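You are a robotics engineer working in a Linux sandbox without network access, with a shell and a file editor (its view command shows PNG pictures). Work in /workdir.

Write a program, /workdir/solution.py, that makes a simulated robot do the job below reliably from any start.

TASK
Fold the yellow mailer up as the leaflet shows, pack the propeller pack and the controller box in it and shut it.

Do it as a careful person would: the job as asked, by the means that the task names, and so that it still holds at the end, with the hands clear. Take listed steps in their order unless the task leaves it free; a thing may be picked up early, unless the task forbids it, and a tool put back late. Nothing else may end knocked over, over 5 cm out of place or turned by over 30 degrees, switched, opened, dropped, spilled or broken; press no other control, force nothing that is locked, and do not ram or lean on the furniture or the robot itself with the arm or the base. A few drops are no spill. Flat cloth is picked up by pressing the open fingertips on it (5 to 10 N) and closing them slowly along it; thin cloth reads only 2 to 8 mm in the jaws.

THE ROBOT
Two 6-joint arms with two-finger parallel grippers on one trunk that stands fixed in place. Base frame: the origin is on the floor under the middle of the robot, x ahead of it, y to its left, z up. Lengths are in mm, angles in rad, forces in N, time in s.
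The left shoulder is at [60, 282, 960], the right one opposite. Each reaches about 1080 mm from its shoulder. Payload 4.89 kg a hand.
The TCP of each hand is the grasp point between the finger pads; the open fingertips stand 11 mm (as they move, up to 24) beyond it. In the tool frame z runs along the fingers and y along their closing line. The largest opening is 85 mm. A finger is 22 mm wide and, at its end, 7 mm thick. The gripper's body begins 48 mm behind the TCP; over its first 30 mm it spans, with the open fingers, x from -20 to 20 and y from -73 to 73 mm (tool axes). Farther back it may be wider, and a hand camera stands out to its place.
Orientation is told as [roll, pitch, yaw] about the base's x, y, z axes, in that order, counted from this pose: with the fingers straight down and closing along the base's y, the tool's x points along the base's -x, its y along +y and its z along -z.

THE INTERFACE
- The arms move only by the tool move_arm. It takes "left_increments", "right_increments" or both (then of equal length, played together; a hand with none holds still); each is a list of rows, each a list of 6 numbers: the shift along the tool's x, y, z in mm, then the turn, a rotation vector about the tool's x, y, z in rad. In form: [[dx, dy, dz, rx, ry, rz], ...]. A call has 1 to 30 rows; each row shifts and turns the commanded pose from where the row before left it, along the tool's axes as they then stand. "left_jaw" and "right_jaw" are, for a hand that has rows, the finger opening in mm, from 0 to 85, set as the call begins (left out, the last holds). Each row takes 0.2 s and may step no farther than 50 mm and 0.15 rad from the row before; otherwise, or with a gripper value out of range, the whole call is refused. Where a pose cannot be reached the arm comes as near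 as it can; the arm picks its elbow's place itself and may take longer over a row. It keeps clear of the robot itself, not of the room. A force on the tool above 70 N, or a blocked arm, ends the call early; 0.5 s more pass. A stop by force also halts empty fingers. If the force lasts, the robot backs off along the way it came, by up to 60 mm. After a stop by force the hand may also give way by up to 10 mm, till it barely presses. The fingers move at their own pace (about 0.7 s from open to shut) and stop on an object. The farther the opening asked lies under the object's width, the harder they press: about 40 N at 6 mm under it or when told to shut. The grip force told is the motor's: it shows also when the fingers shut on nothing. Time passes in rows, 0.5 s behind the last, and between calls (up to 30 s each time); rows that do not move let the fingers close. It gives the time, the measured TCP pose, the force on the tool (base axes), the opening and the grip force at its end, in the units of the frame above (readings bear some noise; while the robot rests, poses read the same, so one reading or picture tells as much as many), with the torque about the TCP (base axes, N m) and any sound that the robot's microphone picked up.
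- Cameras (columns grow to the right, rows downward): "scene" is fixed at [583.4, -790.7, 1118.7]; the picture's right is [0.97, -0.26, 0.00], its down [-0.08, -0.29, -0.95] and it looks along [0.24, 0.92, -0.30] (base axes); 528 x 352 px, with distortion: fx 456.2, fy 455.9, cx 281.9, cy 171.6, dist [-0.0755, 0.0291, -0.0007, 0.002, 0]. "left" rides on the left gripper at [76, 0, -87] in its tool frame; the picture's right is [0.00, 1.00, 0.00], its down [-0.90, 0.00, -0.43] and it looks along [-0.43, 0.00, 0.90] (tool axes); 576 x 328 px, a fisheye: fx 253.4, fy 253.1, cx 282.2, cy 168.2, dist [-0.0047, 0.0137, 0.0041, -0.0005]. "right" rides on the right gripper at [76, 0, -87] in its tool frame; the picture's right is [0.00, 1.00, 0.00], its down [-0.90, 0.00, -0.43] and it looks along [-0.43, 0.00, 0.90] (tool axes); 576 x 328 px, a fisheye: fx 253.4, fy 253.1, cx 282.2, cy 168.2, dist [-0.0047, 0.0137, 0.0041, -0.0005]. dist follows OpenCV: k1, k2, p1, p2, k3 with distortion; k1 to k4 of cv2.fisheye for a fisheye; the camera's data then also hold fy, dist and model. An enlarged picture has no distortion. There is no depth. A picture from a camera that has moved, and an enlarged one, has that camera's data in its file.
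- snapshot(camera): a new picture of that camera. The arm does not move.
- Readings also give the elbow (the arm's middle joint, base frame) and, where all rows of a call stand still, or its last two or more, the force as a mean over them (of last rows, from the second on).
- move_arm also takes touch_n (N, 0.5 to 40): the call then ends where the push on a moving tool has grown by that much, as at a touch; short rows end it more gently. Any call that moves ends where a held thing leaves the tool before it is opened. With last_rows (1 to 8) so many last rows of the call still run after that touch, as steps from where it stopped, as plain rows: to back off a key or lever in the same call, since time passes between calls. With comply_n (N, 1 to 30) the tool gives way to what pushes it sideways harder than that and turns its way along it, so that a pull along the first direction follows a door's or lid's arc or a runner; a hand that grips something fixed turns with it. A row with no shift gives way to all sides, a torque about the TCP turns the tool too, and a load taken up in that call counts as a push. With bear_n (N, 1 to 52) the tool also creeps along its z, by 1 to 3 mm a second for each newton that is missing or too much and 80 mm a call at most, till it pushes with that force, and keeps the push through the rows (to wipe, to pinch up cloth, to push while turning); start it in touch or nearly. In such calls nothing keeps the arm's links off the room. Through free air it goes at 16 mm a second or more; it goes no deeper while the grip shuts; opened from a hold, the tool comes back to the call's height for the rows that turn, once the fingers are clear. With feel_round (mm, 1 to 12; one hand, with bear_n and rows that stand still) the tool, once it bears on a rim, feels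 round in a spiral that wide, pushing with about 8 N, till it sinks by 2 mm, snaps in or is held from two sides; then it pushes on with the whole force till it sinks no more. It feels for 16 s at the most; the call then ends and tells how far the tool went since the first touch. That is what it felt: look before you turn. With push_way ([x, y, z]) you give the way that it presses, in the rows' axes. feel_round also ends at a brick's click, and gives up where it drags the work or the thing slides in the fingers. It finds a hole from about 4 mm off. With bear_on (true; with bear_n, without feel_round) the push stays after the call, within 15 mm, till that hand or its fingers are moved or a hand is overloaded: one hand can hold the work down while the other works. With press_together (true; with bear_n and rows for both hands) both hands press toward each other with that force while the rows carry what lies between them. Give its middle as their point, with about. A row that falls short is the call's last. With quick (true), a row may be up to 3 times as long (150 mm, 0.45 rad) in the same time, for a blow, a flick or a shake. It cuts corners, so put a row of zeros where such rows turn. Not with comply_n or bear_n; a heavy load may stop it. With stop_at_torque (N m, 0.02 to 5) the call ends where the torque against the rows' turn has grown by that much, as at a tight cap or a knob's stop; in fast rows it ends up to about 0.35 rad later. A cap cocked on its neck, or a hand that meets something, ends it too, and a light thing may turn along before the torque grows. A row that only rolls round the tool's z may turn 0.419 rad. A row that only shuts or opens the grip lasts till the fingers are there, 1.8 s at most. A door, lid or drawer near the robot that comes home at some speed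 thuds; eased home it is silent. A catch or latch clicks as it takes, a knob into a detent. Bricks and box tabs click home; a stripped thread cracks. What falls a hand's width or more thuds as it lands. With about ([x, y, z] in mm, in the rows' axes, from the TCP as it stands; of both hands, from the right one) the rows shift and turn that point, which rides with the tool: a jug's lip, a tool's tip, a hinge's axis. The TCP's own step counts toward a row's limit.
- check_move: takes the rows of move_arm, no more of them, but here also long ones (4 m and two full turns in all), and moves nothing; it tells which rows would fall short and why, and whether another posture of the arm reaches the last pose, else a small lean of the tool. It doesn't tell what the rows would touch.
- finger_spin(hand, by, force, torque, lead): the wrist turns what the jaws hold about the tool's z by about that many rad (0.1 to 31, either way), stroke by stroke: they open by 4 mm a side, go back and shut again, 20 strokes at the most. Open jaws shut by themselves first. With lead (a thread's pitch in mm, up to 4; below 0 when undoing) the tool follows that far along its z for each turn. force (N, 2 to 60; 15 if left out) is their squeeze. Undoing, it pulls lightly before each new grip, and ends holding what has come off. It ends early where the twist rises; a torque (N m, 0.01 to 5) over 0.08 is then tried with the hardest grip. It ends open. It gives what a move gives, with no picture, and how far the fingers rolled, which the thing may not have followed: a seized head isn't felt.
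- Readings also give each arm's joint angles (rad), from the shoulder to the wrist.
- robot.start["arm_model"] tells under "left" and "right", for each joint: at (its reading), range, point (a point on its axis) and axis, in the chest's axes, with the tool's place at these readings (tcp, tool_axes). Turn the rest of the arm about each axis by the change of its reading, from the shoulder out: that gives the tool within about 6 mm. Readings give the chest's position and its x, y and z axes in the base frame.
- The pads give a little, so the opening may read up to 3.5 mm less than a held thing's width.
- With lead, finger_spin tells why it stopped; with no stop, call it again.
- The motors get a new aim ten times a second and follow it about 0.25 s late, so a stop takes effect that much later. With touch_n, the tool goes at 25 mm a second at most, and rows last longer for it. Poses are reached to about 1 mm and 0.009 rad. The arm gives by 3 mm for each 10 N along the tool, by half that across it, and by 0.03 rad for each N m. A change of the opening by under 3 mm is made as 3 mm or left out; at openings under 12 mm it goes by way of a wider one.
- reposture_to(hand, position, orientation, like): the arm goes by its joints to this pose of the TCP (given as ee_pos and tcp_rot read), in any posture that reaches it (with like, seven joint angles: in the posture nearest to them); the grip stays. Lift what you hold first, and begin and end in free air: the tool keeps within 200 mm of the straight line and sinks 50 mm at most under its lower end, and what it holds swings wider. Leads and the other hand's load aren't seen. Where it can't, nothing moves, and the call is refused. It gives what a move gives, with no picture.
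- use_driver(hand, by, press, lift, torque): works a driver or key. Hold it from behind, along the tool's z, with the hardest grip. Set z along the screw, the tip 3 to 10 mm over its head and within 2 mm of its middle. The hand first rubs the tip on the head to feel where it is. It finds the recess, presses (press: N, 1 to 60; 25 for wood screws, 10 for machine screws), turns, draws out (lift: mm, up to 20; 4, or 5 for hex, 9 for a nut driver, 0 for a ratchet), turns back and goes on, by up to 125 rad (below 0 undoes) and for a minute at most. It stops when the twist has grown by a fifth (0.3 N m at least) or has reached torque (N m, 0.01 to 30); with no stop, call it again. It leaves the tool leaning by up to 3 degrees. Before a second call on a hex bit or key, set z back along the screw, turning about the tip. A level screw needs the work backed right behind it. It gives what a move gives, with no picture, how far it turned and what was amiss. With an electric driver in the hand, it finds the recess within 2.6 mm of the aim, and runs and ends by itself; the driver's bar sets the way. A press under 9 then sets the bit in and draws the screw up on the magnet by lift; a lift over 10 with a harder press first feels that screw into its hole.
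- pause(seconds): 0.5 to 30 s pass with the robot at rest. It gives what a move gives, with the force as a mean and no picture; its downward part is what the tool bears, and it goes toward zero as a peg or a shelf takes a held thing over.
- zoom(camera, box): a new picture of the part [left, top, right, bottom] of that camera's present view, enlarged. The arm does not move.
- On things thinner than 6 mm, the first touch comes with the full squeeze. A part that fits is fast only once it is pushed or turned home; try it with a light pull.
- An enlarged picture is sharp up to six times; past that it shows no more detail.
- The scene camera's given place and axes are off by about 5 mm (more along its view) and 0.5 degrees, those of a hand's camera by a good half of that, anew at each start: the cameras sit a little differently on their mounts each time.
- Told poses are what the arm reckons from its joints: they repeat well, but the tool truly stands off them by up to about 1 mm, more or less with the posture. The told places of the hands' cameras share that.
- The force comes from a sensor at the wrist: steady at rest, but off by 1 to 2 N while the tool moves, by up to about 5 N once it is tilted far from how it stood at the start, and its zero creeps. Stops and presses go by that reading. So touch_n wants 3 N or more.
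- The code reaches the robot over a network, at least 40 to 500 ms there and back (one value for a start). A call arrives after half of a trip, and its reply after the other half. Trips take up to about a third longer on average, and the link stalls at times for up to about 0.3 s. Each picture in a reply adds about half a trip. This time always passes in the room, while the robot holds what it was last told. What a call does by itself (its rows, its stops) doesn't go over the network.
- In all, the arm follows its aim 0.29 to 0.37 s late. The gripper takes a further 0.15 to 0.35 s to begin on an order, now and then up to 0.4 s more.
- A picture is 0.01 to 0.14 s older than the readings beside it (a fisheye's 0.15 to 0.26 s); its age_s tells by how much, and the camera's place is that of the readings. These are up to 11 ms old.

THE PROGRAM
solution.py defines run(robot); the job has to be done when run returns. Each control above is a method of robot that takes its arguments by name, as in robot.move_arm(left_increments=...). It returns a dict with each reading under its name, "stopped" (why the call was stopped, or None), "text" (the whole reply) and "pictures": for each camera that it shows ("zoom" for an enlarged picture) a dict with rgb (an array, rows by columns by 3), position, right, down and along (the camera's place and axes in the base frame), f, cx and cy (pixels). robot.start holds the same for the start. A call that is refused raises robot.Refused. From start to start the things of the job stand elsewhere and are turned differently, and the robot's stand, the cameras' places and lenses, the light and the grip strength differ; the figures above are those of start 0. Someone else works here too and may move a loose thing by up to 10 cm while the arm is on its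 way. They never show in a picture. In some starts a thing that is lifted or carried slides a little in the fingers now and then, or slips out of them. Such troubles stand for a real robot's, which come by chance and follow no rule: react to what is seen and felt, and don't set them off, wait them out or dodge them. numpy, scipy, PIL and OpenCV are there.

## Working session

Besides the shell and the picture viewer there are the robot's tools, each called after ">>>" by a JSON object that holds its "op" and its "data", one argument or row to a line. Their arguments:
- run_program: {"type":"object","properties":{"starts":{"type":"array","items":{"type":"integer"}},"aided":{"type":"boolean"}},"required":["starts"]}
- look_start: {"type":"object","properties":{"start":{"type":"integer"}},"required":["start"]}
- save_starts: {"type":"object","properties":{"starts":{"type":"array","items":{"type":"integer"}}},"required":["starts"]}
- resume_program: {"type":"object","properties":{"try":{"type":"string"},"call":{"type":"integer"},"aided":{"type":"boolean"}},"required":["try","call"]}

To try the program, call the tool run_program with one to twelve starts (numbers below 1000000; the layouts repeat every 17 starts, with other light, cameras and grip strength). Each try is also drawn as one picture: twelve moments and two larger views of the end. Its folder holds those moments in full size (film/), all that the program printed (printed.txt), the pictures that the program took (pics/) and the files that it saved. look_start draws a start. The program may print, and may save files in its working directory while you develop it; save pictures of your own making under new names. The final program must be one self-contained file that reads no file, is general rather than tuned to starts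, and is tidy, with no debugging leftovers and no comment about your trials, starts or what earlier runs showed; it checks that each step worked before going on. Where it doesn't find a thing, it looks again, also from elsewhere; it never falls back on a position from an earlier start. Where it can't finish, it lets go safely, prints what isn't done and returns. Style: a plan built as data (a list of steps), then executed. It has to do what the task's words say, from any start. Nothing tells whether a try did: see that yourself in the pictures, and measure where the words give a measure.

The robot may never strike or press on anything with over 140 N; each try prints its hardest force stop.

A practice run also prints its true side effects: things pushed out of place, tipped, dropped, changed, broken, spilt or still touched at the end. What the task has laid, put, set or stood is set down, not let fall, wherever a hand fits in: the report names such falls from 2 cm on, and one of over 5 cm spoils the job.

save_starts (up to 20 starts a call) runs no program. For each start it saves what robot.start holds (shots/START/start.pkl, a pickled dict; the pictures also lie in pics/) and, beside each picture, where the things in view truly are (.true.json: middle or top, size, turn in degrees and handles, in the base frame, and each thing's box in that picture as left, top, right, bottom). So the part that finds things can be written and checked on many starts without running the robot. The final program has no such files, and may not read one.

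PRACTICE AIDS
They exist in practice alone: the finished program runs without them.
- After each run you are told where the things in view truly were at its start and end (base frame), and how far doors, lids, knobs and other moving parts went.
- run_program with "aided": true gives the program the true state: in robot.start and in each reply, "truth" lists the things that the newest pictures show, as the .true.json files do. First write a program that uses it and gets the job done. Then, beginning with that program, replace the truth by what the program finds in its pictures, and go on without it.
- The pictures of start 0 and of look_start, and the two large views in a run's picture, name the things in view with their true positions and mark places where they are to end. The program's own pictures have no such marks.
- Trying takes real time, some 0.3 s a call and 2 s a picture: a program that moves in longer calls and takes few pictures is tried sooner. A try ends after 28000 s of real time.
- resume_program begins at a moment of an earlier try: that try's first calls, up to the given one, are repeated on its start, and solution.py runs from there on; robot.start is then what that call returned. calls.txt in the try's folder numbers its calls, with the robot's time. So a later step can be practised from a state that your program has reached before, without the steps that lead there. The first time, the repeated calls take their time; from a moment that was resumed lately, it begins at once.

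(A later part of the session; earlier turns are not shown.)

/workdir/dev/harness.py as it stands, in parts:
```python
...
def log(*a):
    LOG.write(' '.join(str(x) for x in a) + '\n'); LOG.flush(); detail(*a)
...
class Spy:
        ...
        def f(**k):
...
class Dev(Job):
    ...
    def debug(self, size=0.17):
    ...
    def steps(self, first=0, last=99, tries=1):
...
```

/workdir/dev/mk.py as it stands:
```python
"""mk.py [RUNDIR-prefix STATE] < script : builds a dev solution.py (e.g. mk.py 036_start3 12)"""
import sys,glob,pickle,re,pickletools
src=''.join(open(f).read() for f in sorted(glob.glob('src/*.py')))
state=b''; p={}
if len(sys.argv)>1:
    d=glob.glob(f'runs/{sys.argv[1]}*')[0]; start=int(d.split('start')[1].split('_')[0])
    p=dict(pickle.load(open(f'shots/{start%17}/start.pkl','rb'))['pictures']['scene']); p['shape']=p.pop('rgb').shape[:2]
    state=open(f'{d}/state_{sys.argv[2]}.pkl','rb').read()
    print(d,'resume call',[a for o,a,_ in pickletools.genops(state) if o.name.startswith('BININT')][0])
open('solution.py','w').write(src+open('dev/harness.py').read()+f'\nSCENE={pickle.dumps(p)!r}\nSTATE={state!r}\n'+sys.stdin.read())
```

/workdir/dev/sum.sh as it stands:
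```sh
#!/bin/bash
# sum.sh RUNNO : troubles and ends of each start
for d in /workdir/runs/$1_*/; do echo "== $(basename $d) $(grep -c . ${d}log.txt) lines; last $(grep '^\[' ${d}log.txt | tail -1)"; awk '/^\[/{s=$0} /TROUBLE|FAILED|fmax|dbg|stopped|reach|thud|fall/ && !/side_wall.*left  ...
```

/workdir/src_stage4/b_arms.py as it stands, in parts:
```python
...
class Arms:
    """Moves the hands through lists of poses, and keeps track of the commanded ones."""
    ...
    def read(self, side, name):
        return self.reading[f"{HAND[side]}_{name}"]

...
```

>>> {"op": "run_program", "data": {
  "starts": [5,9,10,11,13,14],
  "aided": true
}}

```text
start 5: the program ran to its end; ended at 859 s after 342 calls; force stops 0; side effects: none; picture: runs/049_start5/film.png
truly, at the start (base frame, mm): yellow mailer middle [747.0, -32.0, 751.0], turned -101.0 degrees; propeller pack middle [825.0, 320.0, 758.0], turned 44.0 degrees; yellow mailer inside top [751.0, -33.0, 753.0], turned -101.0 degrees; controller box middle [760.0, -348.0, 759.0], turned -101.0 degrees; yellow mailer left front ear middle [688.0, 89.0, 751.0], turned to -0.0 degrees (shut 90.0, open 0.0); yellow mailer left inner wall middle [784.0, 153.0, 751.0], turned to -0.0 degrees (shut 90.0, open 0.0); yellow mailer left wall top middle [777.0, 119.0, 751.0], turned to -0.0 degrees (shut 90.0, open 0.0); yellow mailer right front ear middle [645.0, -122.0, 751.0], turned to -0.0 degrees (shut 90.0, open 0.0); yellow mailer left outer wall middle [770.0, 85.0, 751.0], turned to -0.0 degrees (shut 90.0, open 0.0); yellow mailer right inner wall middle [709.0, -218.0, 751.0], turned to -0.0 degrees (shut 90.0, open 0.0); yellow mailer right wall top middle [716.0, -184.0, 751.0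], turned to -0.0 degrees (shut 90.0, open 0.0); yellow mailer right outer wall middle [723.0, -150.0, 751.0], turned to -0.0 degrees (shut 90.0, open 0.0); yellow mailer front wall middle [666.0, -16.0, 751.0], turned to 0.0 degrees (shut 90.0, open 0.0); yellow mailer left back ear middle [848.0, 57.0, 751.0], turned to 0.0 degrees (shut 90.0, open 0.0); red plug middle [651.0, -503.0, 757.0], turned 0.0 degrees; yellow mailer right back ear middle [805.0, -154.0, 751.0], turned to 0.0 degrees (shut 90.0, open 0.0)
truly, at the end (base frame, mm): yellow mailer middle [672.0, 41.0, 751.0], turned -89.0 degrees; propeller pack middle [667.0, 43.0, 779.0], turned -89.0 degrees; yellow mailer inside top [676.0, 42.0, 753.0], turned -89.0 degrees; controller box middle [678.0, 40.0, 762.0], turned -178.0 degrees; yellow mailer right wall top middle [674.0, -44.0, 814.0], turned to 90.7 degrees (shut 90.0, open 0.0); yellow mailer left wall top middle [670.0, 127.0, 814.0], turned to 94.4 degrees (shut 90.0, open 0.0); yellow mailer right lid wing middle [675.0, -36.0, 789.0], turned to 89.0 degrees (shut 90.0, open 0.0); yellow mailer right outer wall middle [674.0, -47.0, 783.0], turned to 89.6 degrees (shut 90.0, open 0.0); yellow mailer right inner wall middle [674.0, -40.0, 784.0], turned to 88.6 degrees (shut 90.0, open 0.0); yellow mailer left lid wing middle [672.0, 119.0, 789.0], turned to 89.0 degrees (shut 90.0, open 0.0); yellow mailer left outer wall middle [670.0, 130.0, 783.0], turned to 89.6 degrees (shut 90.0, open 0.0); yellow mailer left inner wall middle [670.0, 123.0, 783.0], turned to 84.9 degrees (shut 90.0, open 0.0); yellow mailer lid middle [672.0, 41.0, 812.0], turned to 91.4 degrees (shut 90.0, open 0.0)
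truly, parts that move: yellow mailer left front ear turns from 90 (shut) to 0 (open) degrees: -0 at the start, -25.7 to 164.3 on the way, 89.5 at the end; yellow mailer left inner wall turns from 90 (shut) to 0 (open) degrees: -0 at the start, -0 to 110.2 on the way, 84.9 at the end; yellow mailer left wall top turns from 90 (shut) to 0 (open) degrees: -0 at the start, -0 to 99.5 on the way, 94.4 at the end; yellow mailer right front ear turns from 90 (shut) to 0 (open) degrees: -0 at the start, -25.7 to 162.5 on the way, 89.4 at the end; yellow mailer left outer wall turns from 90 (shut) to 0 (open) degrees: -0 at the start, -0.1 to 90.4 on the way, 89.6 at the end; yellow mailer right inner wall turns from 90 (shut) to 0 (open) degrees: -0 at the start, -0 to 109.9 on the way, 88.6 at the end; yellow mailer right wall top turns from 90 (shut) to 0 (open) degrees: -0 at the start, -0 to 99.5 on the way, 90.7 at the end; yellow mailer right outer wall turns from 90 (shut) to 0 (open) degrees: -0 at the start, -0.1 to 90.4 on the way, 89.6 at the end

start 9: the program ran to its end; ended at 888 s after 353 calls; force stops 0; side effects: none; picture: runs/049_start9/film.png
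truly, at the start (base frame, mm): yellow mailer middle [738.0, -72.0, 752.0], turned -106.0 degrees; propeller pack middle [775.0, 363.0, 758.0], turned 57.0 degrees; yellow mailer inside top [742.0, -73.0, 753.0], turned -106.0 degrees; controller box middle [945.0, -361.0, 759.0], turned -73.0 degrees; yellow mailer left inner wall middle [789.0, 110.0, 752.0], turned to -0.0 degrees (shut 90.0, open 0.0); yellow mailer left wall top middle [780.0, 78.0, 752.0], turned to -0.0 degrees (shut 90.0, open 0.0); yellow mailer right inner wall middle [686.0, -253.0, 752.0], turned to -0.0 degrees (shut 90.0, open 0.0); yellow mailer left front ear middle [688.0, 54.0, 752.0], turned to -0.0 degrees (shut 90.0, open 0.0); yellow mailer right wall top middle [696.0, -221.0, 752.0], turned to -0.0 degrees (shut 90.0, open 0.0); yellow mailer right outer wall middle [705.0, -187.0, 752.0], turned to 0.0 degrees (shut 90.0, open 0.0); yellow mailer left outer wall middle [770.0, 44.0, 752.0], turned to 0.0 degrees (shut 90.0, open 0.0); yellow mailer right front ear middle [630.0, -153.0, 752.0], turned to -0.0 degrees (shut 90.0, open 0.0); yellow mailer right back ear middle [787.0, -197.0, 752.0], turned to -0.0 degrees (shut 90.0, open 0.0); red plug middle [651.0, -503.0, 757.0], turned 0.0 degrees; yellow mailer left back ear middle [845.0, 10.0, 752.0], turned to -0.0 degrees (shut 90.0, open 0.0); yellow mailer front wall middle [658.0, -49.0, 752.0], turned to -0.0 degrees (shut 90.0, open 0.0)
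truly, at the end (base frame, mm): yellow mailer middle [672.0, 37.0, 751.0], turned -87.0 degrees; propeller pack middle [666.0, 34.0, 779.0], turned -87.0 degrees; yellow mailer inside top [676.0, 37.0, 753.0], turned -87.0 degrees; controller box middle [677.0, 38.0, 762.0], turned 4.0 degrees; yellow mailer right wall top middle [677.0, -49.0, 814.0], turned to 93.2 degrees (shut 90.0, open 0.0); yellow mailer left wall top middle [667.0, 122.0, 814.0], turned to 93.2 degrees (shut 90.0, open 0.0); yellow mailer right lid wing middle [678.0, -41.0, 789.0], turned to 89.0 degrees (shut 90.0, open 0.0); yellow mailer right outer wall middle [678.0, -52.0, 783.0], turned to 89.6 degrees (shut 90.0, open 0.0); yellow mailer right inner wall middle [677.0, -45.0, 783.0], turned to 86.1 degrees (shut 90.0, open 0.0); yellow mailer left lid wing middle [669.0, 114.0, 789.0], turned to 89.0 degrees (shut 90.0, open 0.0); yellow mailer left outer wall middle [667.0, 125.0, 783.0], turned to 89.6 degrees (shut 90.0, open 0.0); yellow mailer left inner wall middle [667.0, 118.0, 783.0], turned to 86.2 degrees (shut 90.0, open 0.0); yellow mailer lid middle [672.0, 37.0, 812.0], turned to 91.4 degrees (shut 90.0, open 0.0)
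truly, parts that move: yellow mailer left inner wall turns from 90 (shut) to 0 (open) degrees: -0 at the start, -0 to 109.9 on the way, 86.2 at the end; yellow mailer left wall top turns from 90 (shut) to 0 (open) degrees: -0 at the start, -0 to 99.6 on the way, 93.2 at the end; yellow mailer right inner wall turns from 90 (shut) to 0 (open) degrees: -0 at the start, -0 to 99.2 on the way, 86.1 at the end; yellow mailer left front ear turns from 90 (shut) to 0 (open) degrees: -0 at the start, -22 to 159 on the way, 89.4 at the end; yellow mailer right wall top turns from 90 (shut) to 0 (open) degrees: -0 at the start, -0 to 99.3 on the way, 93.2 at the end; yellow mailer right outer wall turns from 90 (shut) to 0 (open) degrees: 0 at the start, -0.1 to 90.4 on the way, 89.6 at the end; yellow mailer left outer wall turns from 90 (shut) to 0 (open) degrees: 0 at the start, -0.4 to 90.4 on the way, 89.6 at the end; yellow mailer right front ear turns from 90 (shut) to 0 (open) degrees: -0 at the start, -22 to 165.5 on the way, 89.5 at the end

start 10: the program ran to its end; ended at 856 s after 340 calls; force stops 0; side effects: none; picture: runs/049_start10/film.png
truly, at the start (base frame, mm): yellow mailer middle [784.0, 176.0, 752.0], turned 28.0 degrees; propeller pack middle [828.0, 486.0, 758.0], turned 144.0 degrees; yellow mailer inside top [783.0, 180.0, 753.0], turned 28.0 degrees; controller box middle [808.0, -61.0, 759.0], turned -132.0 degrees; yellow mailer left lid wing middle [619.0, 275.0, 752.0], turned to -0.0 degrees (shut 90.0, open 0.0); yellow mailer tuck flap middle [671.0, 390.0, 751.0], turned to 0.0 degrees (shut 90.0, open 0.0); yellow mailer lid middle [707.0, 322.0, 752.0], turned to -0.0 degrees (shut 90.0, open 0.0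); yellow mailer left back ear middle [651.0, 198.0, 752.0], turned to -0.0 degrees (shut 90.0, open 0.0); red plug middle [651.0, -353.0, 757.0], turned 0.0 degrees; yellow plug middle [714.0, -360.0, 756.0], turned 0.0 degrees; yellow mailer back wall middle [746.0, 250.0, 752.0], turned to -0.0 degrees (shut 90.0, open 0.0); yellow mailer right lid wing middle [796.0, 369.0, 752.0], turned to -0.0 degrees (shut 90.0, open 0.0); yellow mailer left inner wall middle [618.0, 88.0, 752.0], turned to -0.0 degrees (shut 90.0, open 0.0); yellow mailer left wall top middle [648.0, 104.0, 752.0], turned to -0.0 degrees (shut 90.0, open 0.0); yellow mailer left outer wall middle [678.0, 120.0, 752.0], turned to 0.0 degrees (shut 90.0, open 0.0)
truly, at the end (base frame, mm): yellow mailer middle [683.0, 37.0, 751.0], turned -91.0 degrees; propeller pack middle [676.0, 36.0, 779.0], turned 89.0 degrees; yellow mailer inside top [687.0, 37.0, 753.0], turned -91.0 degrees; controller box middle [688.0, 38.0, 762.0], turned 180.0 degrees; yellow mailer right wall top middle [681.0, -48.0, 814.0], turned to 92.0 degrees (shut 90.0, open 0.0); yellow mailer left wall top middle [685.0, 123.0, 814.0], turned to 91.7 degrees (shut 90.0, open 0.0); yellow mailer right lid wing middle [683.0, -40.0, 789.0], turned to 89.0 degrees (shut 90.0, open 0.0); yellow mailer right outer wall middle [681.0, -51.0, 783.0], turned to 89.6 degrees (shut 90.0, open 0.0); yellow mailer right inner wall middle [681.0, -44.0, 784.0], turned to 87.3 degrees (shut 90.0, open 0.0); yellow mailer left lid wing middle [686.0, 115.0, 789.0], turned to 89.0 degrees (shut 90.0, open 0.0); yellow mailer left outer wall middle [685.0, 126.0, 783.0], turned to 89.6 degrees (shut 90.0, open 0.0); yellow mailer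 left inner wall middle [685.0, 119.0, 784.0], turned to 87.6 degrees (shut 90.0, open 0.0); yellow mailer lid middle [683.0, 37.0, 812.0], turned to 91.5 degrees (shut 90.0, open 0.0); red plug middle [651.0, -353.0, 757.0], turned 0.0 degrees
truly, parts that move: yellow mailer left lid wing turns from 90 (shut) to 0 (open) degrees: -0 at the start, -0 to 154.1 on the way, 89 at the end; yellow mailer tuck flap turns from 90 (shut) to 0 (open) degrees: 0 at the start, 0 to 154.3 on the way, 88.1 at the end; yellow mailer lid turns from 90 (shut) to 0 (open) degrees: -0 at the start, -37.9 to 91.5 on the way, 91.5 at the end; yellow mailer left back ear turns from 90 (shut) to 0 (open) degrees: -0 at the start, -33.9 to 157.7 on the way, 89.5 at the end; yellow mailer back wall turns from 90 (shut) to 0 (open) degrees: -0 at the start, -0.4 to 148.4 on the way, 91.2 at the end; yellow mailer right lid wing turns from 90 (shut) to 0 (open) degrees: -0 at the start, -0 to 155.1 on the way, 89 at the end; yellow mailer left inner wall turns from 90 (shut) to 0 (open) degrees: -0 at the start, -0 to 109.9 on the way, 87.6 at the end; yellow mailer left wall top turns from 90 (shut) to 0 (open) degrees: -0 at the start, -0 to 99.6 on the way, 91.7 at the end

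start 11: the program ran to its end; ended at 862 s after 332 calls; force stops 0; side effects: none; picture: runs/049_start11/film.png
truly, at the start (base frame, mm): yellow mailer middle [746.0, 37.0, 751.0], turned -102.0 degrees; propeller pack middle [776.0, 390.0, 758.0], turned 93.0 degrees; yellow mailer inside top [750.0, 36.0, 753.0], turned -102.0 degrees; controller box middle [761.0, -263.0, 759.0], turned -169.0 degrees; yellow mailer left front ear middle [688.0, 158.0, 751.0], turned to -0.0 degrees (shut 90.0, open 0.0); yellow mailer left inner wall middle [784.0, 222.0, 751.0], turned to -0.0 degrees (shut 90.0, open 0.0); yellow mailer left wall top middle [777.0, 189.0, 751.0], turned to -0.0 degrees (shut 90.0, open 0.0); yellow mailer right front ear middle [645.0, -52.0, 751.0], turned to -0.0 degrees (shut 90.0, open 0.0); yellow mailer left outer wall middle [770.0, 154.0, 751.0], turned to -0.0 degrees (shut 90.0, open 0.0); yellow mailer right inner wall middle [709.0, -148.0, 751.0], turned to -0.0 degrees (shut 90.0, open 0.0); yellow mailer right wall top middle [715.0, -115.0, 751.0], turned to -0.0 degrees (shut 90.0, open 0.0); yellow mailer right outer wall middle [722.0, -81.0, 751.0], turned to -0.0 degrees (shut 90.0, open 0.0); yellow mailer front wall middle [665.0, 53.0, 751.0], turned to 0.0 degrees (shut 90.0, open 0.0); yellow mailer left back ear middle [848.0, 126.0, 751.0], turned to 0.0 degrees (shut 90.0, open 0.0); yellow mailer right back ear middle [805.0, -85.0, 751.0], turned to 0.0 degrees (shut 90.0, open 0.0)
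truly, at the end (base frame, mm): yellow mailer middle [683.0, 40.0, 751.0], turned -90.0 degrees; propeller pack middle [677.0, 42.0, 779.0], turned -91.0 degrees; yellow mailer inside top [687.0, 40.0, 753.0], turned -90.0 degrees; controller box middle [691.0, 41.0, 762.0], turned -179.0 degrees; yellow mailer right wall top middle [684.0, -45.0, 814.0], turned to 92.0 degrees (shut 90.0, open 0.0); yellow mailer left wall top middle [683.0, 125.0, 814.0], turned to 93.2 degrees (shut 90.0, open 0.0); yellow mailer right lid wing middle [685.0, -37.0, 789.0], turned to 89.0 degrees (shut 90.0, open 0.0); yellow mailer right outer wall middle [684.0, -49.0, 783.0], turned to 89.6 degrees (shut 90.0, open 0.0); yellow mailer right inner wall middle [684.0, -41.0, 784.0], turned to 87.4 degrees (shut 90.0, open 0.0); yellow mailer left lid wing middle [684.0, 117.0, 789.0], turned to 89.0 degrees (shut 90.0, open 0.0); yellow mailer left outer wall middle [683.0, 129.0, 783.0], turned to 89.6 degrees (shut 90.0, open 0.0); yellow mailer left inner wall middle [683.0, 121.0, 783.0], turned to 86.2 degrees (shut 90.0, open 0.0); yellow mailer lid middle [684.0, 40.0, 812.0], turned to 91.4 degrees (shut 90.0, open 0.0)
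truly, parts that move: yellow mailer left front ear turns from 90 (shut) to 0 (open) degrees: -0 at the start, -25.7 to 163.2 on the way, 89.5 at the end; yellow mailer left inner wall turns from 90 (shut) to 0 (open) degrees: -0 at the start, -0 to 110 on the way, 86.2 at the end; yellow mailer left wall top turns from 90 (shut) to 0 (open) degrees: -0 at the start, -0 to 99.4 on the way, 93.2 at the end; yellow mailer right front ear turns from 90 (shut) to 0 (open) degrees: -0 at the start, -25.7 to 162.5 on the way, 89.5 at the end; yellow mailer left outer wall turns from 90 (shut) to 0 (open) degrees: -0 at the start, -0 to 90.4 on the way, 89.6 at the end; yellow mailer right inner wall turns from 90 (shut) to 0 (open) degrees: -0 at the start, -0 to 108.9 on the way, 87.4 at the end; yellow mailer right wall top turns from 90 (shut) to 0 (open) degrees: -0 at the start, -0 to 98.3 on the way, 92 at the end; yellow mailer right outer wall turns from 90 (shut) to 0 (open) degrees: -0 at the start, -0.1 to 90.4 on the way, 89.6 at the end

start 13: the program ran to its end; ended at 1058 s after 416 calls; force stops 0; side effects: none; picture: runs/049_start13/film.png
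truly, at the start (base frame, mm): yellow mailer middle [755.0, 24.0, 752.0], turned -87.0 degrees; propeller pack middle [701.0, 290.0, 758.0], turned -156.0 degrees; yellow mailer inside top [759.0, 24.0, 753.0], turned -87.0 degrees; controller box middle [881.0, -240.0, 759.0], turned 103.0 degrees; yellow mailer left inner wall middle [745.0, 212.0, 752.0], turned to -0.0 degrees (shut 90.0, open 0.0); yellow mailer left front ear middle [668.0, 127.0, 752.0], turned to -0.0 degrees (shut 90.0, open 0.0); yellow mailer left wall top middle [747.0, 178.0, 752.0], turned to -0.0 degrees (shut 90.0, open 0.0); yellow mailer right front ear middle [680.0, -88.0, 752.0], turned to -0.0 degrees (shut 90.0, open 0.0); yellow mailer left outer wall middle [749.0, 144.0, 752.0], turned to 0.0 degrees (shut 90.0, open 0.0); yellow mailer right inner wall middle [766.0, -165.0, 752.0], turned to -0.0 degrees (shut 90.0, open 0.0); yellow mailer right wall top middle [764.0, -131.0, 752.0], turned to -0.0 degrees (shut 90.0, open 0.0); yellow mailer right outer wall middle [762.0, -96.0, 752.0], turned to 0.0 degrees (shut 90.0, open 0.0); yellow mailer front wall middle [673.0, 19.0, 752.0], turned to -0.0 degrees (shut 90.0, open 0.0); yellow mailer left back ear middle [831.0, 136.0, 752.0], turned to -0.0 degrees (shut 90.0, open 0.0)
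truly, at the end (base frame, mm): yellow mailer middle [706.0, 113.0, 751.0], turned -91.0 degrees; propeller pack middle [705.0, 110.0, 779.0], turned 88.0 degrees; controller box middle [713.0, 107.0, 762.0], turned 179.0 degrees; yellow mailer left wall top middle [707.0, 198.0, 814.0], turned to 94.7 degrees (shut 90.0, open 0.0); yellow mailer left lid wing middle [703.0, 190.0, 825.0], turned to 88.2 degrees (shut 90.0, open 0.0); yellow mailer left outer wall middle [707.0, 201.0, 783.0], turned to 89.6 degrees (shut 90.0, open 0.0); yellow mailer left inner wall middle [707.0, 194.0, 783.0], turned to 84.6 degrees (shut 90.0, open 0.0); yellow mailer tuck flap middle [652.0, 113.0, 857.0], turned to 69.0 degrees (shut 90.0, open 0.0); yellow mailer right lid wing middle [701.0, 35.0, 825.0], turned to 88.3 degrees (shut 90.0, open 0.0); yellow mailer right wall top middle [705.0, 27.0, 814.0], turned to 91.9 degrees (shut 90.0, open 0.0); yellow mailer lid middle [715.0, 112.0, 844.0], turned to 53.1 degrees (shut 90.0, open 0.0); yellow mailer right outer wall middle [704.0, 24.0, 783.0], turned to 89.6 degrees (shut 90.0, open 0.0); yellow mailer right inner wall middle [705.0, 31.0, 784.0], turned to 87.5 degrees (shut 90.0, open 0.0); yellow mailer front wall middle [655.0, 113.0, 783.0], turned to 90.9 degrees (shut 90.0, open 0.0); yellow mailer back wall middle [757.0, 112.0, 783.0], turned to 91.2 degrees (shut 90.0, open 0.0)
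truly, parts that move: yellow mailer left inner wall turns from 90 (shut) to 0 (open) degrees: -0 at the start, -0 to 99.3 on the way, 84.6 at the end; yellow mailer left front ear turns from 90 (shut) to 0 (open) degrees: -0 at the start, -27.9 to 161 on the way, 89.5 at the end; yellow mailer left wall top turns from 90 (shut) to 0 (open) degrees: -0 at the start, -0 to 99.6 on the way, 94.7 at the end; yellow mailer right front ear turns from 90 (shut) to 0 (open) degrees: -0 at the start, -27.9 to 160.7 on the way, 89.5 at the end; yellow mailer left outer wall turns from 90 (shut) to 0 (open) degrees: 0 at the start, -0.3 to 90.4 on the way, 89.6 at the end; yellow mailer right inner wall turns from 90 (shut) to 0 (open) degrees: -0 at the start, -0 to 101.9 on the way, 87.5 at the end; yellow mailer right wall top turns from 90 (shut) to 0 (open) degrees: -0 at the start, -0 to 93.4 on the way, 91.9 at the end; yellow mailer right outer wall turns from 90 (shut) to 0 (open) degrees: 0 at the start, 0 to 90.4 on the way, 89.6 at the end

start 14: the program ran to its end; ended at 836 s after 357 calls; force stops 0; side effects: none; picture: runs/049_start14/film.png
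truly, at the start (base frame, mm): yellow mailer middle [767.0, -112.0, 752.0], turned -44.0 degrees; propeller pack middle [804.0, 217.0, 758.0], turned 44.0 degrees; yellow mailer inside top [769.0, -109.0, 753.0], turned -44.0 degrees; controller box middle [769.0, -357.0, 759.0], turned -15.0 degrees; red plug middle [651.0, -503.0, 757.0], turned 0.0 degrees; yellow plug middle [714.0, -510.0, 756.0], turned 0.0 degrees; yellow mailer left inner wall middle [630.0, 19.0, 752.0], turned to -0.0 degrees (shut 90.0, open 0.0); yellow mailer left wall top middle [655.0, -5.0, 752.0], turned to -0.0 degrees (shut 90.0, open 0.0); yellow mailer left back ear middle [745.0, 22.0, 752.0], turned to -0.0 degrees (shut 90.0, open 0.0); yellow mailer left outer wall middle [680.0, -29.0, 752.0], turned to 0.0 degrees (shut 90.0, open 0.0); yellow mailer left lid wing middle [808.0, 76.0, 752.0], turned to -0.0 degrees (shut 90.0, open 0.0); yellow mailer right front ear middle [788.0, -245.0, 752.0], turned to -0.0 degrees (shut 90.0, open 0.0); yellow mailer front wall middle [709.0, -171.0, 752.0], turned to -0.0 degrees (shut 90.0, open 0.0); yellow mailer left front ear middle [633.0, -96.0, 752.0], turned to -0.0 degrees (shut 90.0, open 0.0); yellow mailer right outer wall middle [853.0, -195.0, 752.0], turned to 0.0 degrees (shut 90.0, open 0.0); yellow mailer right wall top middle [878.0, -219.0, 752.0], turned to -0.0 degrees (shut 90.0, open 0.0)
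truly, at the end (base frame, mm): yellow mailer middle [680.0, 43.0, 751.0], turned -89.0 degrees; propeller pack middle [673.0, 42.0, 779.0], turned -90.0 degrees; yellow mailer inside top [684.0, 43.0, 753.0], turned -89.0 degrees; controller box middle [683.0, 42.0, 762.0], turned 1.0 degrees; yellow mailer right wall top middle [682.0, -43.0, 815.0], turned to 90.4 degrees (shut 90.0, open 0.0); yellow mailer left wall top middle [679.0, 128.0, 814.0], turned to 91.5 degrees (shut 90.0, open 0.0); yellow mailer right lid wing middle [684.0, -35.0, 789.0], turned to 89.1 degrees (shut 90.0, open 0.0); yellow mailer right outer wall middle [683.0, -46.0, 783.0], turned to 89.6 degrees (shut 90.0, open 0.0); yellow mailer right inner wall middle [682.0, -39.0, 784.0], turned to 89.0 degrees (shut 90.0, open 0.0); yellow mailer left lid wing middle [680.0, 120.0, 789.0], turned to 89.0 degrees (shut 90.0, open 0.0); yellow mailer left outer wall middle [678.0, 131.0, 783.0], turned to 89.6 degrees (shut 90.0, open 0.0); yellow mailer left inner wall middle [679.0, 124.0, 784.0], turned to 87.9 degrees (shut 90.0, open 0.0); yellow mailer lid middle [681.0, 43.0, 812.0], turned to 91.4 degrees (shut 90.0, open 0.0)
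truly, parts that move: yellow mailer left inner wall turns from 90 (shut) to 0 (open) degrees: -0 at the start, -0 to 101.1 on the way, 87.9 at the end; yellow mailer left wall top turns from 90 (shut) to 0 (open) degrees: -0 at the start, -0 to 99.4 on the way, 91.5 at the end; yellow mailer left back ear turns from 90 (shut) to 0 (open) degrees: -0 at the start, -27.9 to 151.8 on the way, 89.5 at the end; yellow mailer left outer wall turns from 90 (shut) to 0 (open) degrees: 0 at the start, 0 to 90.4 on the way, 89.6 at the end; yellow mailer left lid wing turns from 90 (shut) to 0 (open) degrees: -0 at the start, -0 to 155.9 on the way, 89 at the end; yellow mailer right front ear turns from 90 (shut) to 0 (open) degrees: -0 at the start, -22.5 to 161.1 on the way, 89.4 at the end; yellow mailer front wall turns from 90 (shut) to 0 (open) degrees: -0 at the start, -2.8 to 144.5 on the way, 89.2 at the end; yellow mailer left front ear turns from 90 (shut) to 0 (open) degrees: -0 at the start, -22.5 to 166.8 on the way, 89.5 at the end
```

```bash
cd /workdir; mkdir -p src_stage5; cp src/*.py src_stage5/; dev/sum.sh 049; awk '/^\[20\]/{p=1} p' runs/049_start13/log.txt | cut -c1-230 | sed -E 's/ [LR][FB]E=(89|90)//g; s/ [LR]OW=90//g; s/ [LR](WT=9[3-5]|IW=8[4-7])//g; s/; the commanded pose.*//; s/\[array.*//'; grep -E " shut:" runs/049_start13/detail.txt | cut -c1-130
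```

```text
== 049_start10 69 lines; last [24] @335 end
[24] @335 end
    dbg LID=92 LW=89 RW=89 box [683.0, 37.0] -91.0 tilt 0 err [ 0.3  0.5 -0.3] 
== 049_start11 66 lines; last [24] @327 end
[24] @327 end
    dbg LW=89 RW=89 box [683.0, 40.0] -90.0 tilt 0 err [0.6 1.3 0.2] 
== 049_start13 84 lines; last [23] @316 shut
[8] @36 back_wall
  TROUBLE the back wall stands at 81 degrees
    dbg BW=83 LBE=-10 LID=-17 RBE=-10 box [662.0, 41.0] -90.0 tilt 0 err [1.3 0.5 0.3] 
[23] @316 shut
  TROUBLE the lid stands at 44 degrees
    dbg LID=46 LW=88 RW=88 TF=69 box [659.0, 42.0] -83.0 tilt 0 err [1.4 2.  0.1] 
  TROUBLE the lid stands at 37 degrees
    dbg LID=51 LW=88 RW=88 TF=69 box [669.0, 97.0] -87.0 tilt 0 err [ 4.2  1.5 -1.3] 
  TROUBLE the lid stands at 38 degrees
    dbg LID=52 LW=88 RW=88 TF=69 box [687.0, 105.0] -90.0 tilt 0 err [ 3.7  1.3 -1.5] 
  TROUBLE the lid stands at 38 degrees
    dbg LID=53 LW=88 RW=88 TF=69 box [706.0, 113.0] -91.0 tilt 0 err [ 4.1  0.8 -1.5] 
FAILED the lid stands at 38 degrees
== 049_start14 73 lines; last [24] @352 end
[12] @110 square_back 1
  TROUBLE the back wall stands at 85 degrees
    dbg BW=85 LBE=86 LFE=95 LID=-17 box [672.0, 40.0] -91.0 tilt 0 err [-0.6  0.3 -0. ] 
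[24] @352 end
    dbg LW=89 RW=89 box [680.0, 43.0] -89.0 tilt 0 err [-0.2  0.3  0.2] 
== 049_start5 71 lines; last [24] @337 end
[8] @36 back_wall
  TROUBLE the back wall stands at 80 degrees
    dbg BW=81 LBE=-5 LID=-16 RBE=-5 box [660.0, 40.0] -89.0 tilt 0 err [-0.5  0.9 -0.3] 
[24] @337 end
    dbg LW=89 RW=89 box [672.0, 41.0] -89.0 tilt 0 err [ 0.7  2.1 -0.2] 
== 049_start9 71 lines; last [24] @348 end
[8] @48 back_wall
  TROUBLE the back wall stands at 79 degrees
    dbg BW=80 LID=-15 box [659.0, 37.0] -89.0 tilt 0 err [-1.5  1.6  0.4] 
[24] @348 end
    dbg LID=91 LW=89 RW=89 box [672.0, 37.0] -87.0 tilt 0 err [0.1 0.7 0.4] 
[20] @266 tuck_flap
    #285 saw BW=92 LID=-23 FW=91 TF=88 | LID=-21 box [682.0, 41.0] -90.0 tilt 0 err [ 2.2  1.7 -0.6]
[21] @285 wing 1
    #296 saw BW=93 LID=-26 FW=91 RW=88 | LID=-23 box [682.0, 42.0] -89.0 tilt 0 err [ 2.3  1.4 -1.6]
[22] @296 wing -1
    #316 saw BW=94 LID=-28 FW=91 LW=90 | LID=-23 RW=87 box [686.0, 39.0] -91.0 tilt 0 err [ 3.4 -1.9  0.5]
[23] @316 shut
    #337 saw BW=94 LID=44 FW=89 | LID=46 LW=88 RW=88 TF=69 box [659.0, 42.0] -83.0 tilt 0 err [1.4 2.  0.1]
  TROUBLE the lid stands at 44 degrees
    dbg LID=46 LW=88 RW=88 TF=69 box [659.0, 42.0] -83.0 tilt 0 err [1.4 2.  0.1] 
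    #346 saw BW=95 LID=43 FW=89 | LID=46 LW=88 RW=88 TF=69 box [659.0, 42.0] -83.0 tilt 0 err [1.1 1.8 0.1]
    #363 saw BW=102 LID=37 FW=89 | LID=51 LW=88 RW=88 TF=69 box [669.0, 97.0] -87.0 tilt 0 err [ 4.2  1.5 -1.3]
  TROUBLE the lid stands at 37 degrees
    dbg LID=51 LW=88 RW=88 TF=69 box [669.0, 97.0] -87.0 tilt 0 err [ 4.2  1.5 -1.3] 
    #372 saw BW=102 LID=38 FW=89 | LID=51 LW=88 RW=88 TF=69 box [669.0, 97.0] -87.0 tilt 0 err [ 3.7  1.6 -1. ]
    #389 saw BW=103 LID=38 FW=89 | LID=52 LW=88 RW=88 TF=69 box [687.0, 105.0] -90.0 tilt 0 err [ 3.7  1.3 -1.5]
  TROUBLE the lid stands at 38 degrees
    dbg LID=52 LW=88 RW=88 TF=69 box [687.0, 105.0] -90.0 tilt 0 err [ 3.7  1.3 -1.5] 
    #398 saw BW=103 LID=39 FW=89 | LID=52 LW=88 RW=88 TF=69 box [687.0, 105.0] -90.0 tilt 0 err [ 3.9  1.3 -1.7]
    #415 saw BW=104 LID=38 FW=89 | LID=53 LW=88 RW=88 TF=69 box [706.0, 113.0] -91.0 tilt 0 err [ 4.1  0.8 -1.5]
  TROUBLE the lid stands at 38 degrees
    dbg LID=53 LW=88 RW=88 TF=69 box [706.0, 113.0] -91.0 tilt 0 err [ 4.1  0.8 -1.5] 
FAILED the lid stands at 38 degrees
  #323 800.4 shut:1007 R FL [0.2, 1.3, 0.6] w0.0 FR [-4.1, -0.7, 23.2] w0.0
  #324 805.2 shut:1009 L FL [1.4, 2.4, 0.8] w0.0 FR [-4.9, -0.7, 22.9] w0.0
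  #325 812.0 shut:1010 L FL [2.2, 2.0, 1.6] w0.0 FR [-6.6, -0.7, 22.0] w0.0
  #326 812.9 shut:1010 L FL [2.6, 2.1, 1.5] w0.0 FR [-6.5, -0.6, 22.3] w0.0
  #327 815.8 shut:1011 L FL [0.9, 2.3, 1.3] w0.0 FR [-6.9, -0.6, 22.1] w0.0
  #328 817.9 shut:1013 R FL [0.8, 2.2, 1.2] w0.0 FR [1.2, 0.4, 0.8] w0.0
  #329 820.3 shut:1014 R FL [0.4, 2.3, 0.7] w0.0 FR [-0.1, -0.3, 3.2] w0.0
  #330 824.8 shut:1016 LR FL [1.7, 3.0, 6.9] w0.0 FR [-0.1, -0.3, -0.8] w0.0
  #331 826.8 shut:1018 R FL [1.4, 3.3, 3.2] w0.0 FR [0.8, -1.0, 0.6] w0.0
  #332 830.7 shut:1019 L FL [-3.1, 3.7, 15.0] w0.0 FR [0.6, -0.2, 0.4] w0.0
  #350 876.2 shut:1007 R FL [0.5, 0.8, 0.8] w0.0 FR [-2.4, -0.4, 17.6] w0.0
  #351 880.3 shut:1009 L FL [0.8, 2.3, 0.6] w0.0 FR [-2.8, 0.0, 17.6] w0.0
  #352 883.8 shut:1010 L FL [1.2, 1.4, 1.1] w0.0 FR [-2.5, -0.2, 17.7] w0.0
  #353 885.8 shut:1011 L FL [0.5, 1.2, 0.7] w0.0 FR [-2.7, -0.2, 18.1] w0.0
  #354 887.9 shut:1013 R FL [0.6, 1.8, 0.9] w0.0 FR [0.7, -0.4, 0.6] w0.0
  #355 890.3 shut:1014 R FL [0.4, 1.8, 1.1] w0.0 FR [-0.4, -0.5, 1.9] w0.0
  #356 894.8 shut:1016 LR FL [0.9, 2.1, 1.0] w0.0 FR [0.3, -0.2, 2.0] w0.0
  #357 896.8 shut:1018 R FL [0.9, 2.3, 1.7] w0.0 FR [1.0, 0.2, 0.3] w0.0
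  #358 900.7 shut:1019 L FL [-0.1, 3.7, 17.3] w0.0 FR [1.1, 0.4, 0.4] w0.0
  #376 946.0 shut:1007 R FL [0.1, 1.1, 1.4] w0.0 FR [0.3, 0.3, 1.1] w0.0
  #377 950.8 shut:1009 L FL [-0.1, 1.8, 1.2] w0.0 FR [0.4, -0.1, 0.9] w0.0
  #378 954.6 shut:1010 L FL [0.4, 2.5, 0.5] w0.0 FR [0.6, 0.0, 0.9] w0.0
  #379 956.5 shut:1011 L FL [0.2, 2.1, 0.8] w0.0 FR [0.3, 0.3, 1.4] w0.0
  #380 958.7 shut:1013 R FL [0.9, 2.0, 0.9] w0.0 FR [0.7, -0.5, 0.9] w0.0
  #381 961.0 shut:1014 R FL [1.0, 2.0, 0.6] w0.0 FR [1.0, 0.0, 1.3] w0.0
  #382 966.5 shut:1016 LR FL [1.1, 2.1, 1.3] w0.0 FR [1.4, 0.4, 0.8] w0.0
  #383 968.4 shut:1018 R FL [0.6, 1.9, 1.2] w0.0 FR [1.1, 0.1, 0.9] w0.0
  #384 972.3 shut:1019 L FL [-0.8, 3.0, 18.4] w0.0 FR [1.2, 0.3, 0.6] w0.0
  #402 1016.9 shut:1007 R FL [0.5, 1.1, 0.6] w0.0 FR [1.3, 0.0, 1.1] w0.0
  #403 1021.7 shut:1009 L FL [0.6, 2.0, 0.9] w0.0 FR [1.1, 0.3, 0.8] w0.0
  #404 1025.5 shut:1010 L FL [0.0, 2.3, 0.4] w0.0 FR [1.0, 0.3, 1.2] w0.0
  #405 1027.4 shut:1011 L FL [0.2, 2.0, 0.5] w0.0 FR [1.2, 0.4, 1.5] w0.0
  #406 1029.6 shut:1013 R FL [0.3, 1.9, 1.1] w0.0 FR [0.8, 0.1, 0.6] w0.0
  #407 1031.9 shut:1014 R FL [0.6, 2.0, 1.1] w0.0 FR [1.0, 0.3, 0.4] w0.0
  #408 1037.4 shut:1016 LR FL [0.6, 2.4, 1.5] w0.0 FR [1.2, 0.4, 0.9] w0.0
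  #409 1039.3 shut:1018 R FL [0.9, 2.1, 1.3] w0.0 FR [1.1, 0.7, 0.6] w0.0
  #410 1043.3 shut:1019 L FL [0.7, 3.2, 18.8] w0.0 FR [1.6, -0.1, 0.7] w0.0
```

```bash
cd /workdir; for s in 5 9 10 11 14; do echo "== $s"; awk '/^\[22\]/{p=1} p' runs/049_start$s/log.txt | grep saw | cut -c1-200| sed -E 's/ [LR](WT=9[3-5]|IW=8[4-7])//g'; grep -E " shut:" runs/049_start$s/detail.txt | cut -c1-130 | sed 's/ w0.0//g'| tail -7; done; ls runs/049_start13/pics | tail -32 | grep png
```

```text
== 5
    #316 saw BW=92 LID=-25 FW=92 LW=88 | LID=-22 RW=88 box [677.0, 41.0] -91.0 tilt 0 err [ 1.3 -1.8  0.3]
    #337 saw BW=94 LID=91 FW=90 | LID=91 LW=89 RW=89 box [672.0, 41.0] -89.0 tilt 0 err [ 0.7  2.1 -0.2]
  #326 818.5 shut:1010 L FL [2.4, 0.4, 3.0] FR [-4.4, 0.8, 13.8]
  #327 820.5 shut:1011 L FL [1.8, -0.4, 0.2] FR [-4.2, 0.5, 14.0]
  #328 822.6 shut:1013 R FL [1.7, -0.6, 0.5] FR [-0.7, 1.0, 0.0]
  #329 825.0 shut:1014 R FL [1.3, -0.2, 0.5] FR [-0.9, 0.1, 2.3]
  #330 829.5 shut:1016 LR FL [4.1, 0.7, 4.1] FR [-2.5, 0.2, -0.2]
  #331 831.5 shut:1018 R FL [2.2, 1.2, 2.9] FR [0.5, 0.8, 0.2]
  #332 835.5 shut:1019 L FL [2.0, 0.0, 5.0] FR [0.3, 1.1, 0.2]
== 9
    #328 saw BW=92 LID=-24 FW=90 LW=87 | LID=-22 RW=88 box [672.0, 36.0] -88.0 tilt 0 err [ 0.9 -0.   1.2]
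    #348 saw BW=92 LID=88 FW=90 | LID=91 LW=89 RW=89 box [672.0, 37.0] -87.0 tilt 0 err [0.1 0.7 0.4]
  #337 848.0 shut:1010 L FL [1.0, -1.1, 1.1] FR [-5.7, 0.7, 17.7]
  #338 850.0 shut:1011 L FL [-0.5, -0.9, -1.5] FR [-5.8, 0.7, 17.5]
  #339 852.1 shut:1013 R FL [-0.2, -0.9, -1.2] FR [-1.9, 1.0, 2.0]
  #340 854.5 shut:1014 R FL [-0.3, -0.7, -1.3] FR [-2.7, -0.3, 4.5]
  #341 859.1 shut:1016 LR FL [1.2, 0.4, 2.8] FR [-3.4, 1.2, 2.3]
  #342 861.1 shut:1018 R FL [-0.1, 0.3, 0.2] FR [-0.9, 1.0, 1.6]
  #343 865.1 shut:1019 L FL [-0.1, 1.5, 3.1] FR [-1.2, 0.9, 1.8]
== 10
    #315 saw BW=91 LID=-21 FW=92 LW=87 | LID=-20 RW=86 box [684.0, 38.0] -92.0 tilt 0 err [ 1.4 -0.3  0.7]
    #335 saw BW=93 LID=90 FW=90 | LID=92 LW=89 RW=89 box [683.0, 37.0] -91.0 tilt 0 err [ 0.3  0.5 -0.3]
  #324 815.5 shut:1010 L FL [2.0, 0.7, 1.6] FR [-5.6, -1.3, 19.0]
  #325 817.5 shut:1011 L FL [-0.7, 0.4, -1.0] FR [-5.6, -1.7, 19.5]
  #326 819.7 shut:1013 R FL [0.1, 0.1, -0.2] FR [-1.3, -1.9, 1.8]
  #327 822.1 shut:1014 R FL [-0.1, 0.2, -0.6] FR [-2.2, -2.3, 4.0]
  #328 826.7 shut:1016 LR FL [1.9, 0.1, 2.9] FR [-3.5, -3.0, 2.1]
  #329 828.7 shut:1018 R FL [0.7, 1.0, 0.5] FR [-0.4, -1.6, 1.9]
  #330 832.8 shut:1019 L FL [0.5, 0.4, 3.1] FR [-0.5, -1.1, 1.8]
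== 11
    #307 saw BW=94 LID=-26 FW=92 LW=92 | LID=-20 RW=86 box [684.0, 39.0] -91.0 tilt 0 err [ 0.4 -1.2  0.4]
    #327 saw BW=93 LID=91 FW=91 | LID=91 LW=89 RW=89 box [683.0, 40.0] -90.0 tilt 0 err [0.6 1.3 0.2]
  #316 819.6 shut:1010 L FL [0.4, -0.7, 1.4] FR [-7.1, -2.4, 12.6]
  #317 822.5 shut:1011 L FL [-0.4, 0.8, -0.8] FR [-7.3, -2.3, 12.4]
  #318 824.8 shut:1013 R FL [-0.6, 0.0, -0.8] FR [-3.0, -0.4, 0.6]
  #319 827.2 shut:1014 R FL [-0.8, 0.3, -1.4] FR [-3.5, -1.0, 2.9]
  #320 831.9 shut:1016 LR FL [2.9, 0.0, 2.3] FR [-5.1, -0.5, 0.7]
  #321 833.9 shut:1018 R FL [0.4, 0.8, 1.3] FR [-2.2, -0.1, 0.3]
  #322 838.0 shut:1019 L FL [-0.7, 0.0, 4.3] FR [-2.2, -0.3, 0.2]
== 14
    #332 saw BW=92 LID=-21 FW=92 LW=91 | LID=-18 RW=86 box [682.0, 41.0] -91.0 tilt 0 err [-0.6 -1.3  1. ]
    #352 saw BW=93 LID=93 FW=90 | LID=91 LW=89 RW=89 box [680.0, 43.0] -89.0 tilt 0 err [-0.2  0.3  0.2]
  #341 797.3 shut:1010 L FL [2.4, 0.8, 2.2] FR [-4.0, -2.1, 10.4]
  #342 800.0 shut:1011 L FL [2.0, 1.5, 0.0] FR [-4.2, -2.2, 10.7]
  #343 802.0 shut:1013 R FL [1.9, 1.0, 0.3] FR [-0.5, -1.3, -0.9]
  #344 804.3 shut:1014 R FL [1.8, 1.0, 0.0] FR [-0.5, -1.0, 0.9]
  #345 808.7 shut:1016 LR FL [3.3, 0.8, 4.1] FR [-2.4, -1.4, -1.6]
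  #346 810.6 shut:1018 R FL [2.0, 1.9, 1.9] FR [-0.1, -1.4, -0.9]
  #347 814.4 shut:1019 L FL [0.8, 1.1, 4.0] FR [-0.3, -1.1, -1.1]
387_zoom.png
394_right.png
396_right.png
412_right.png
414_right.png
415_zoom.png
421_right.png
423_right.png
439_right.png
441_right.png
442_zoom.png
448_right.png
450_right.png
466_right.png
468_right.png
469_zoom.png
```

```bash
cd /workdir; python3 dev/mk.py 049_start13 23 <<'E'
def script(j):
    import inspect as I
    m=Arms.move
    def move(s,ways,jaws=None,**k):
        inshut=any(f.function=='shut' for f in I.stack()[1:4])
        if inshut and len(ways)==2:
            for i in range(0,19,3):
                r=m(s,{h:w[i:i+3] for h,w in ways.items()},jaws,**k); j.debug(0.13); log(s.read(-1,'force'),s.read(1,'force'))
            return r
        r=m(s,ways,jaws,**k)
        if inshut: j.debug(0.13)
        return r
    Arms.move=move
    j.steps(23,23)
E
```

```text
runs/049_start13 resume call 316
```

>>> {"op": "resume_program", "data": {
  "try": "049_start13",
  "call": 316,
  "aided": true
}}

```text
start 13: the program ran to its end; ended at 848 s after 45 calls; force stops 0; side effects: none; picture: runs/050_start13/film.png
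truly, at the start (base frame, mm): yellow mailer middle [755.0, 24.0, 752.0], turned -87.0 degrees; propeller pack middle [701.0, 290.0, 758.0], turned -156.0 degrees; yellow mailer inside top [759.0, 24.0, 753.0], turned -87.0 degrees; controller box middle [881.0, -240.0, 759.0], turned 103.0 degrees; yellow mailer left inner wall middle [745.0, 212.0, 752.0], turned to -0.0 degrees (shut 90.0, open 0.0); yellow mailer left front ear middle [668.0, 127.0, 752.0], turned to -0.0 degrees (shut 90.0, open 0.0); yellow mailer left wall top middle [747.0, 178.0, 752.0], turned to -0.0 degrees (shut 90.0, open 0.0); yellow mailer right front ear middle [680.0, -88.0, 752.0], turned to -0.0 degrees (shut 90.0, open 0.0); yellow mailer left outer wall middle [749.0, 144.0, 752.0], turned to 0.0 degrees (shut 90.0, open 0.0); yellow mailer right inner wall middle [766.0, -165.0, 752.0], turned to -0.0 degrees (shut 90.0, open 0.0); yellow mailer right wall top middle [764.0, -131.0, 752.0], turned to -0.0 degrees (shut 90.0, open 0.0); yellow mailer right outer wall middle [762.0, -96.0, 752.0], turned to 0.0 degrees (shut 90.0, open 0.0); yellow mailer front wall middle [673.0, 19.0, 752.0], turned to -0.0 degrees (shut 90.0, open 0.0); yellow mailer left back ear middle [831.0, 136.0, 752.0], turned to -0.0 degrees (shut 90.0, open 0.0)
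truly, at the end (base frame, mm): yellow mailer middle [682.0, 41.0, 752.0], turned -89.0 degrees; propeller pack middle [678.0, 44.0, 780.0], turned 91.0 degrees; yellow mailer inside top [686.0, 41.0, 753.0], turned -89.0 degrees; controller box middle [688.0, 40.0, 762.0], turned -178.0 degrees; yellow mailer left wall top middle [680.0, 127.0, 814.0], turned to 94.8 degrees (shut 90.0, open 0.0); yellow mailer left outer wall middle [680.0, 130.0, 783.0], turned to 89.6 degrees (shut 90.0, open 0.0); yellow mailer left lid wing middle [682.0, 119.0, 789.0], turned to 89.0 degrees (shut 90.0, open 0.0); yellow mailer left inner wall middle [680.0, 123.0, 783.0], turned to 84.5 degrees (shut 90.0, open 0.0); yellow mailer right wall top middle [683.0, -44.0, 814.0], turned to 91.9 degrees (shut 90.0, open 0.0); yellow mailer right lid wing middle [684.0, -36.0, 789.0], turned to 89.0 degrees (shut 90.0, open 0.0); yellow mailer right outer wall middle [683.0, -47.0, 783.0], turned to 89.6 degrees (shut 90.0, open 0.0); yellow mailer right inner wall middle [683.0, -40.0, 784.0], turned to 87.5 degrees (shut 90.0, open 0.0); yellow mailer lid middle [682.0, 41.0, 812.0], turned to 91.5 degrees (shut 90.0, open 0.0); yellow mailer front wall middle [630.0, 41.0, 783.0], turned to 89.4 degrees (shut 90.0, open 0.0); yellow mailer tuck flap middle [633.0, 41.0, 782.0], turned to 88.1 degrees (shut 90.0, open 0.0); yellow mailer back wall middle [732.0, 42.0, 783.0], turned to 91.0 degrees (shut 90.0, open 0.0)
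truly, parts that move: yellow mailer left inner wall turns from 90 (shut) to 0 (open) degrees: -0 at the start, -0 to 99.3 on the way, 84.5 at the end; yellow mailer left front ear turns from 90 (shut) to 0 (open) degrees: -0 at the start, -27.9 to 161 on the way, 89.4 at the end; yellow mailer left wall top turns from 90 (shut) to 0 (open) degrees: -0 at the start, -0 to 99.6 on the way, 94.8 at the end; yellow mailer right front ear turns from 90 (shut) to 0 (open) degrees: -0 at the start, -27.9 to 160.7 on the way, 89.4 at the end; yellow mailer left outer wall turns from 90 (shut) to 0 (open) degrees: 0 at the start, -0.3 to 90.4 on the way, 89.6 at the end; yellow mailer right inner wall turns from 90 (shut) to 0 (open) degrees: -0 at the start, -0 to 101.9 on the way, 87.5 at the end; yellow mailer right wall top turns from 90 (shut) to 0 (open) degrees: -0 at the start, -0 to 93.4 on the way, 91.9 at the end; yellow mailer right outer wall turns from 90 (shut) to 0 (open) degrees: 0 at the start, 0 to 90.4 on the way, 89.6 at the end
```

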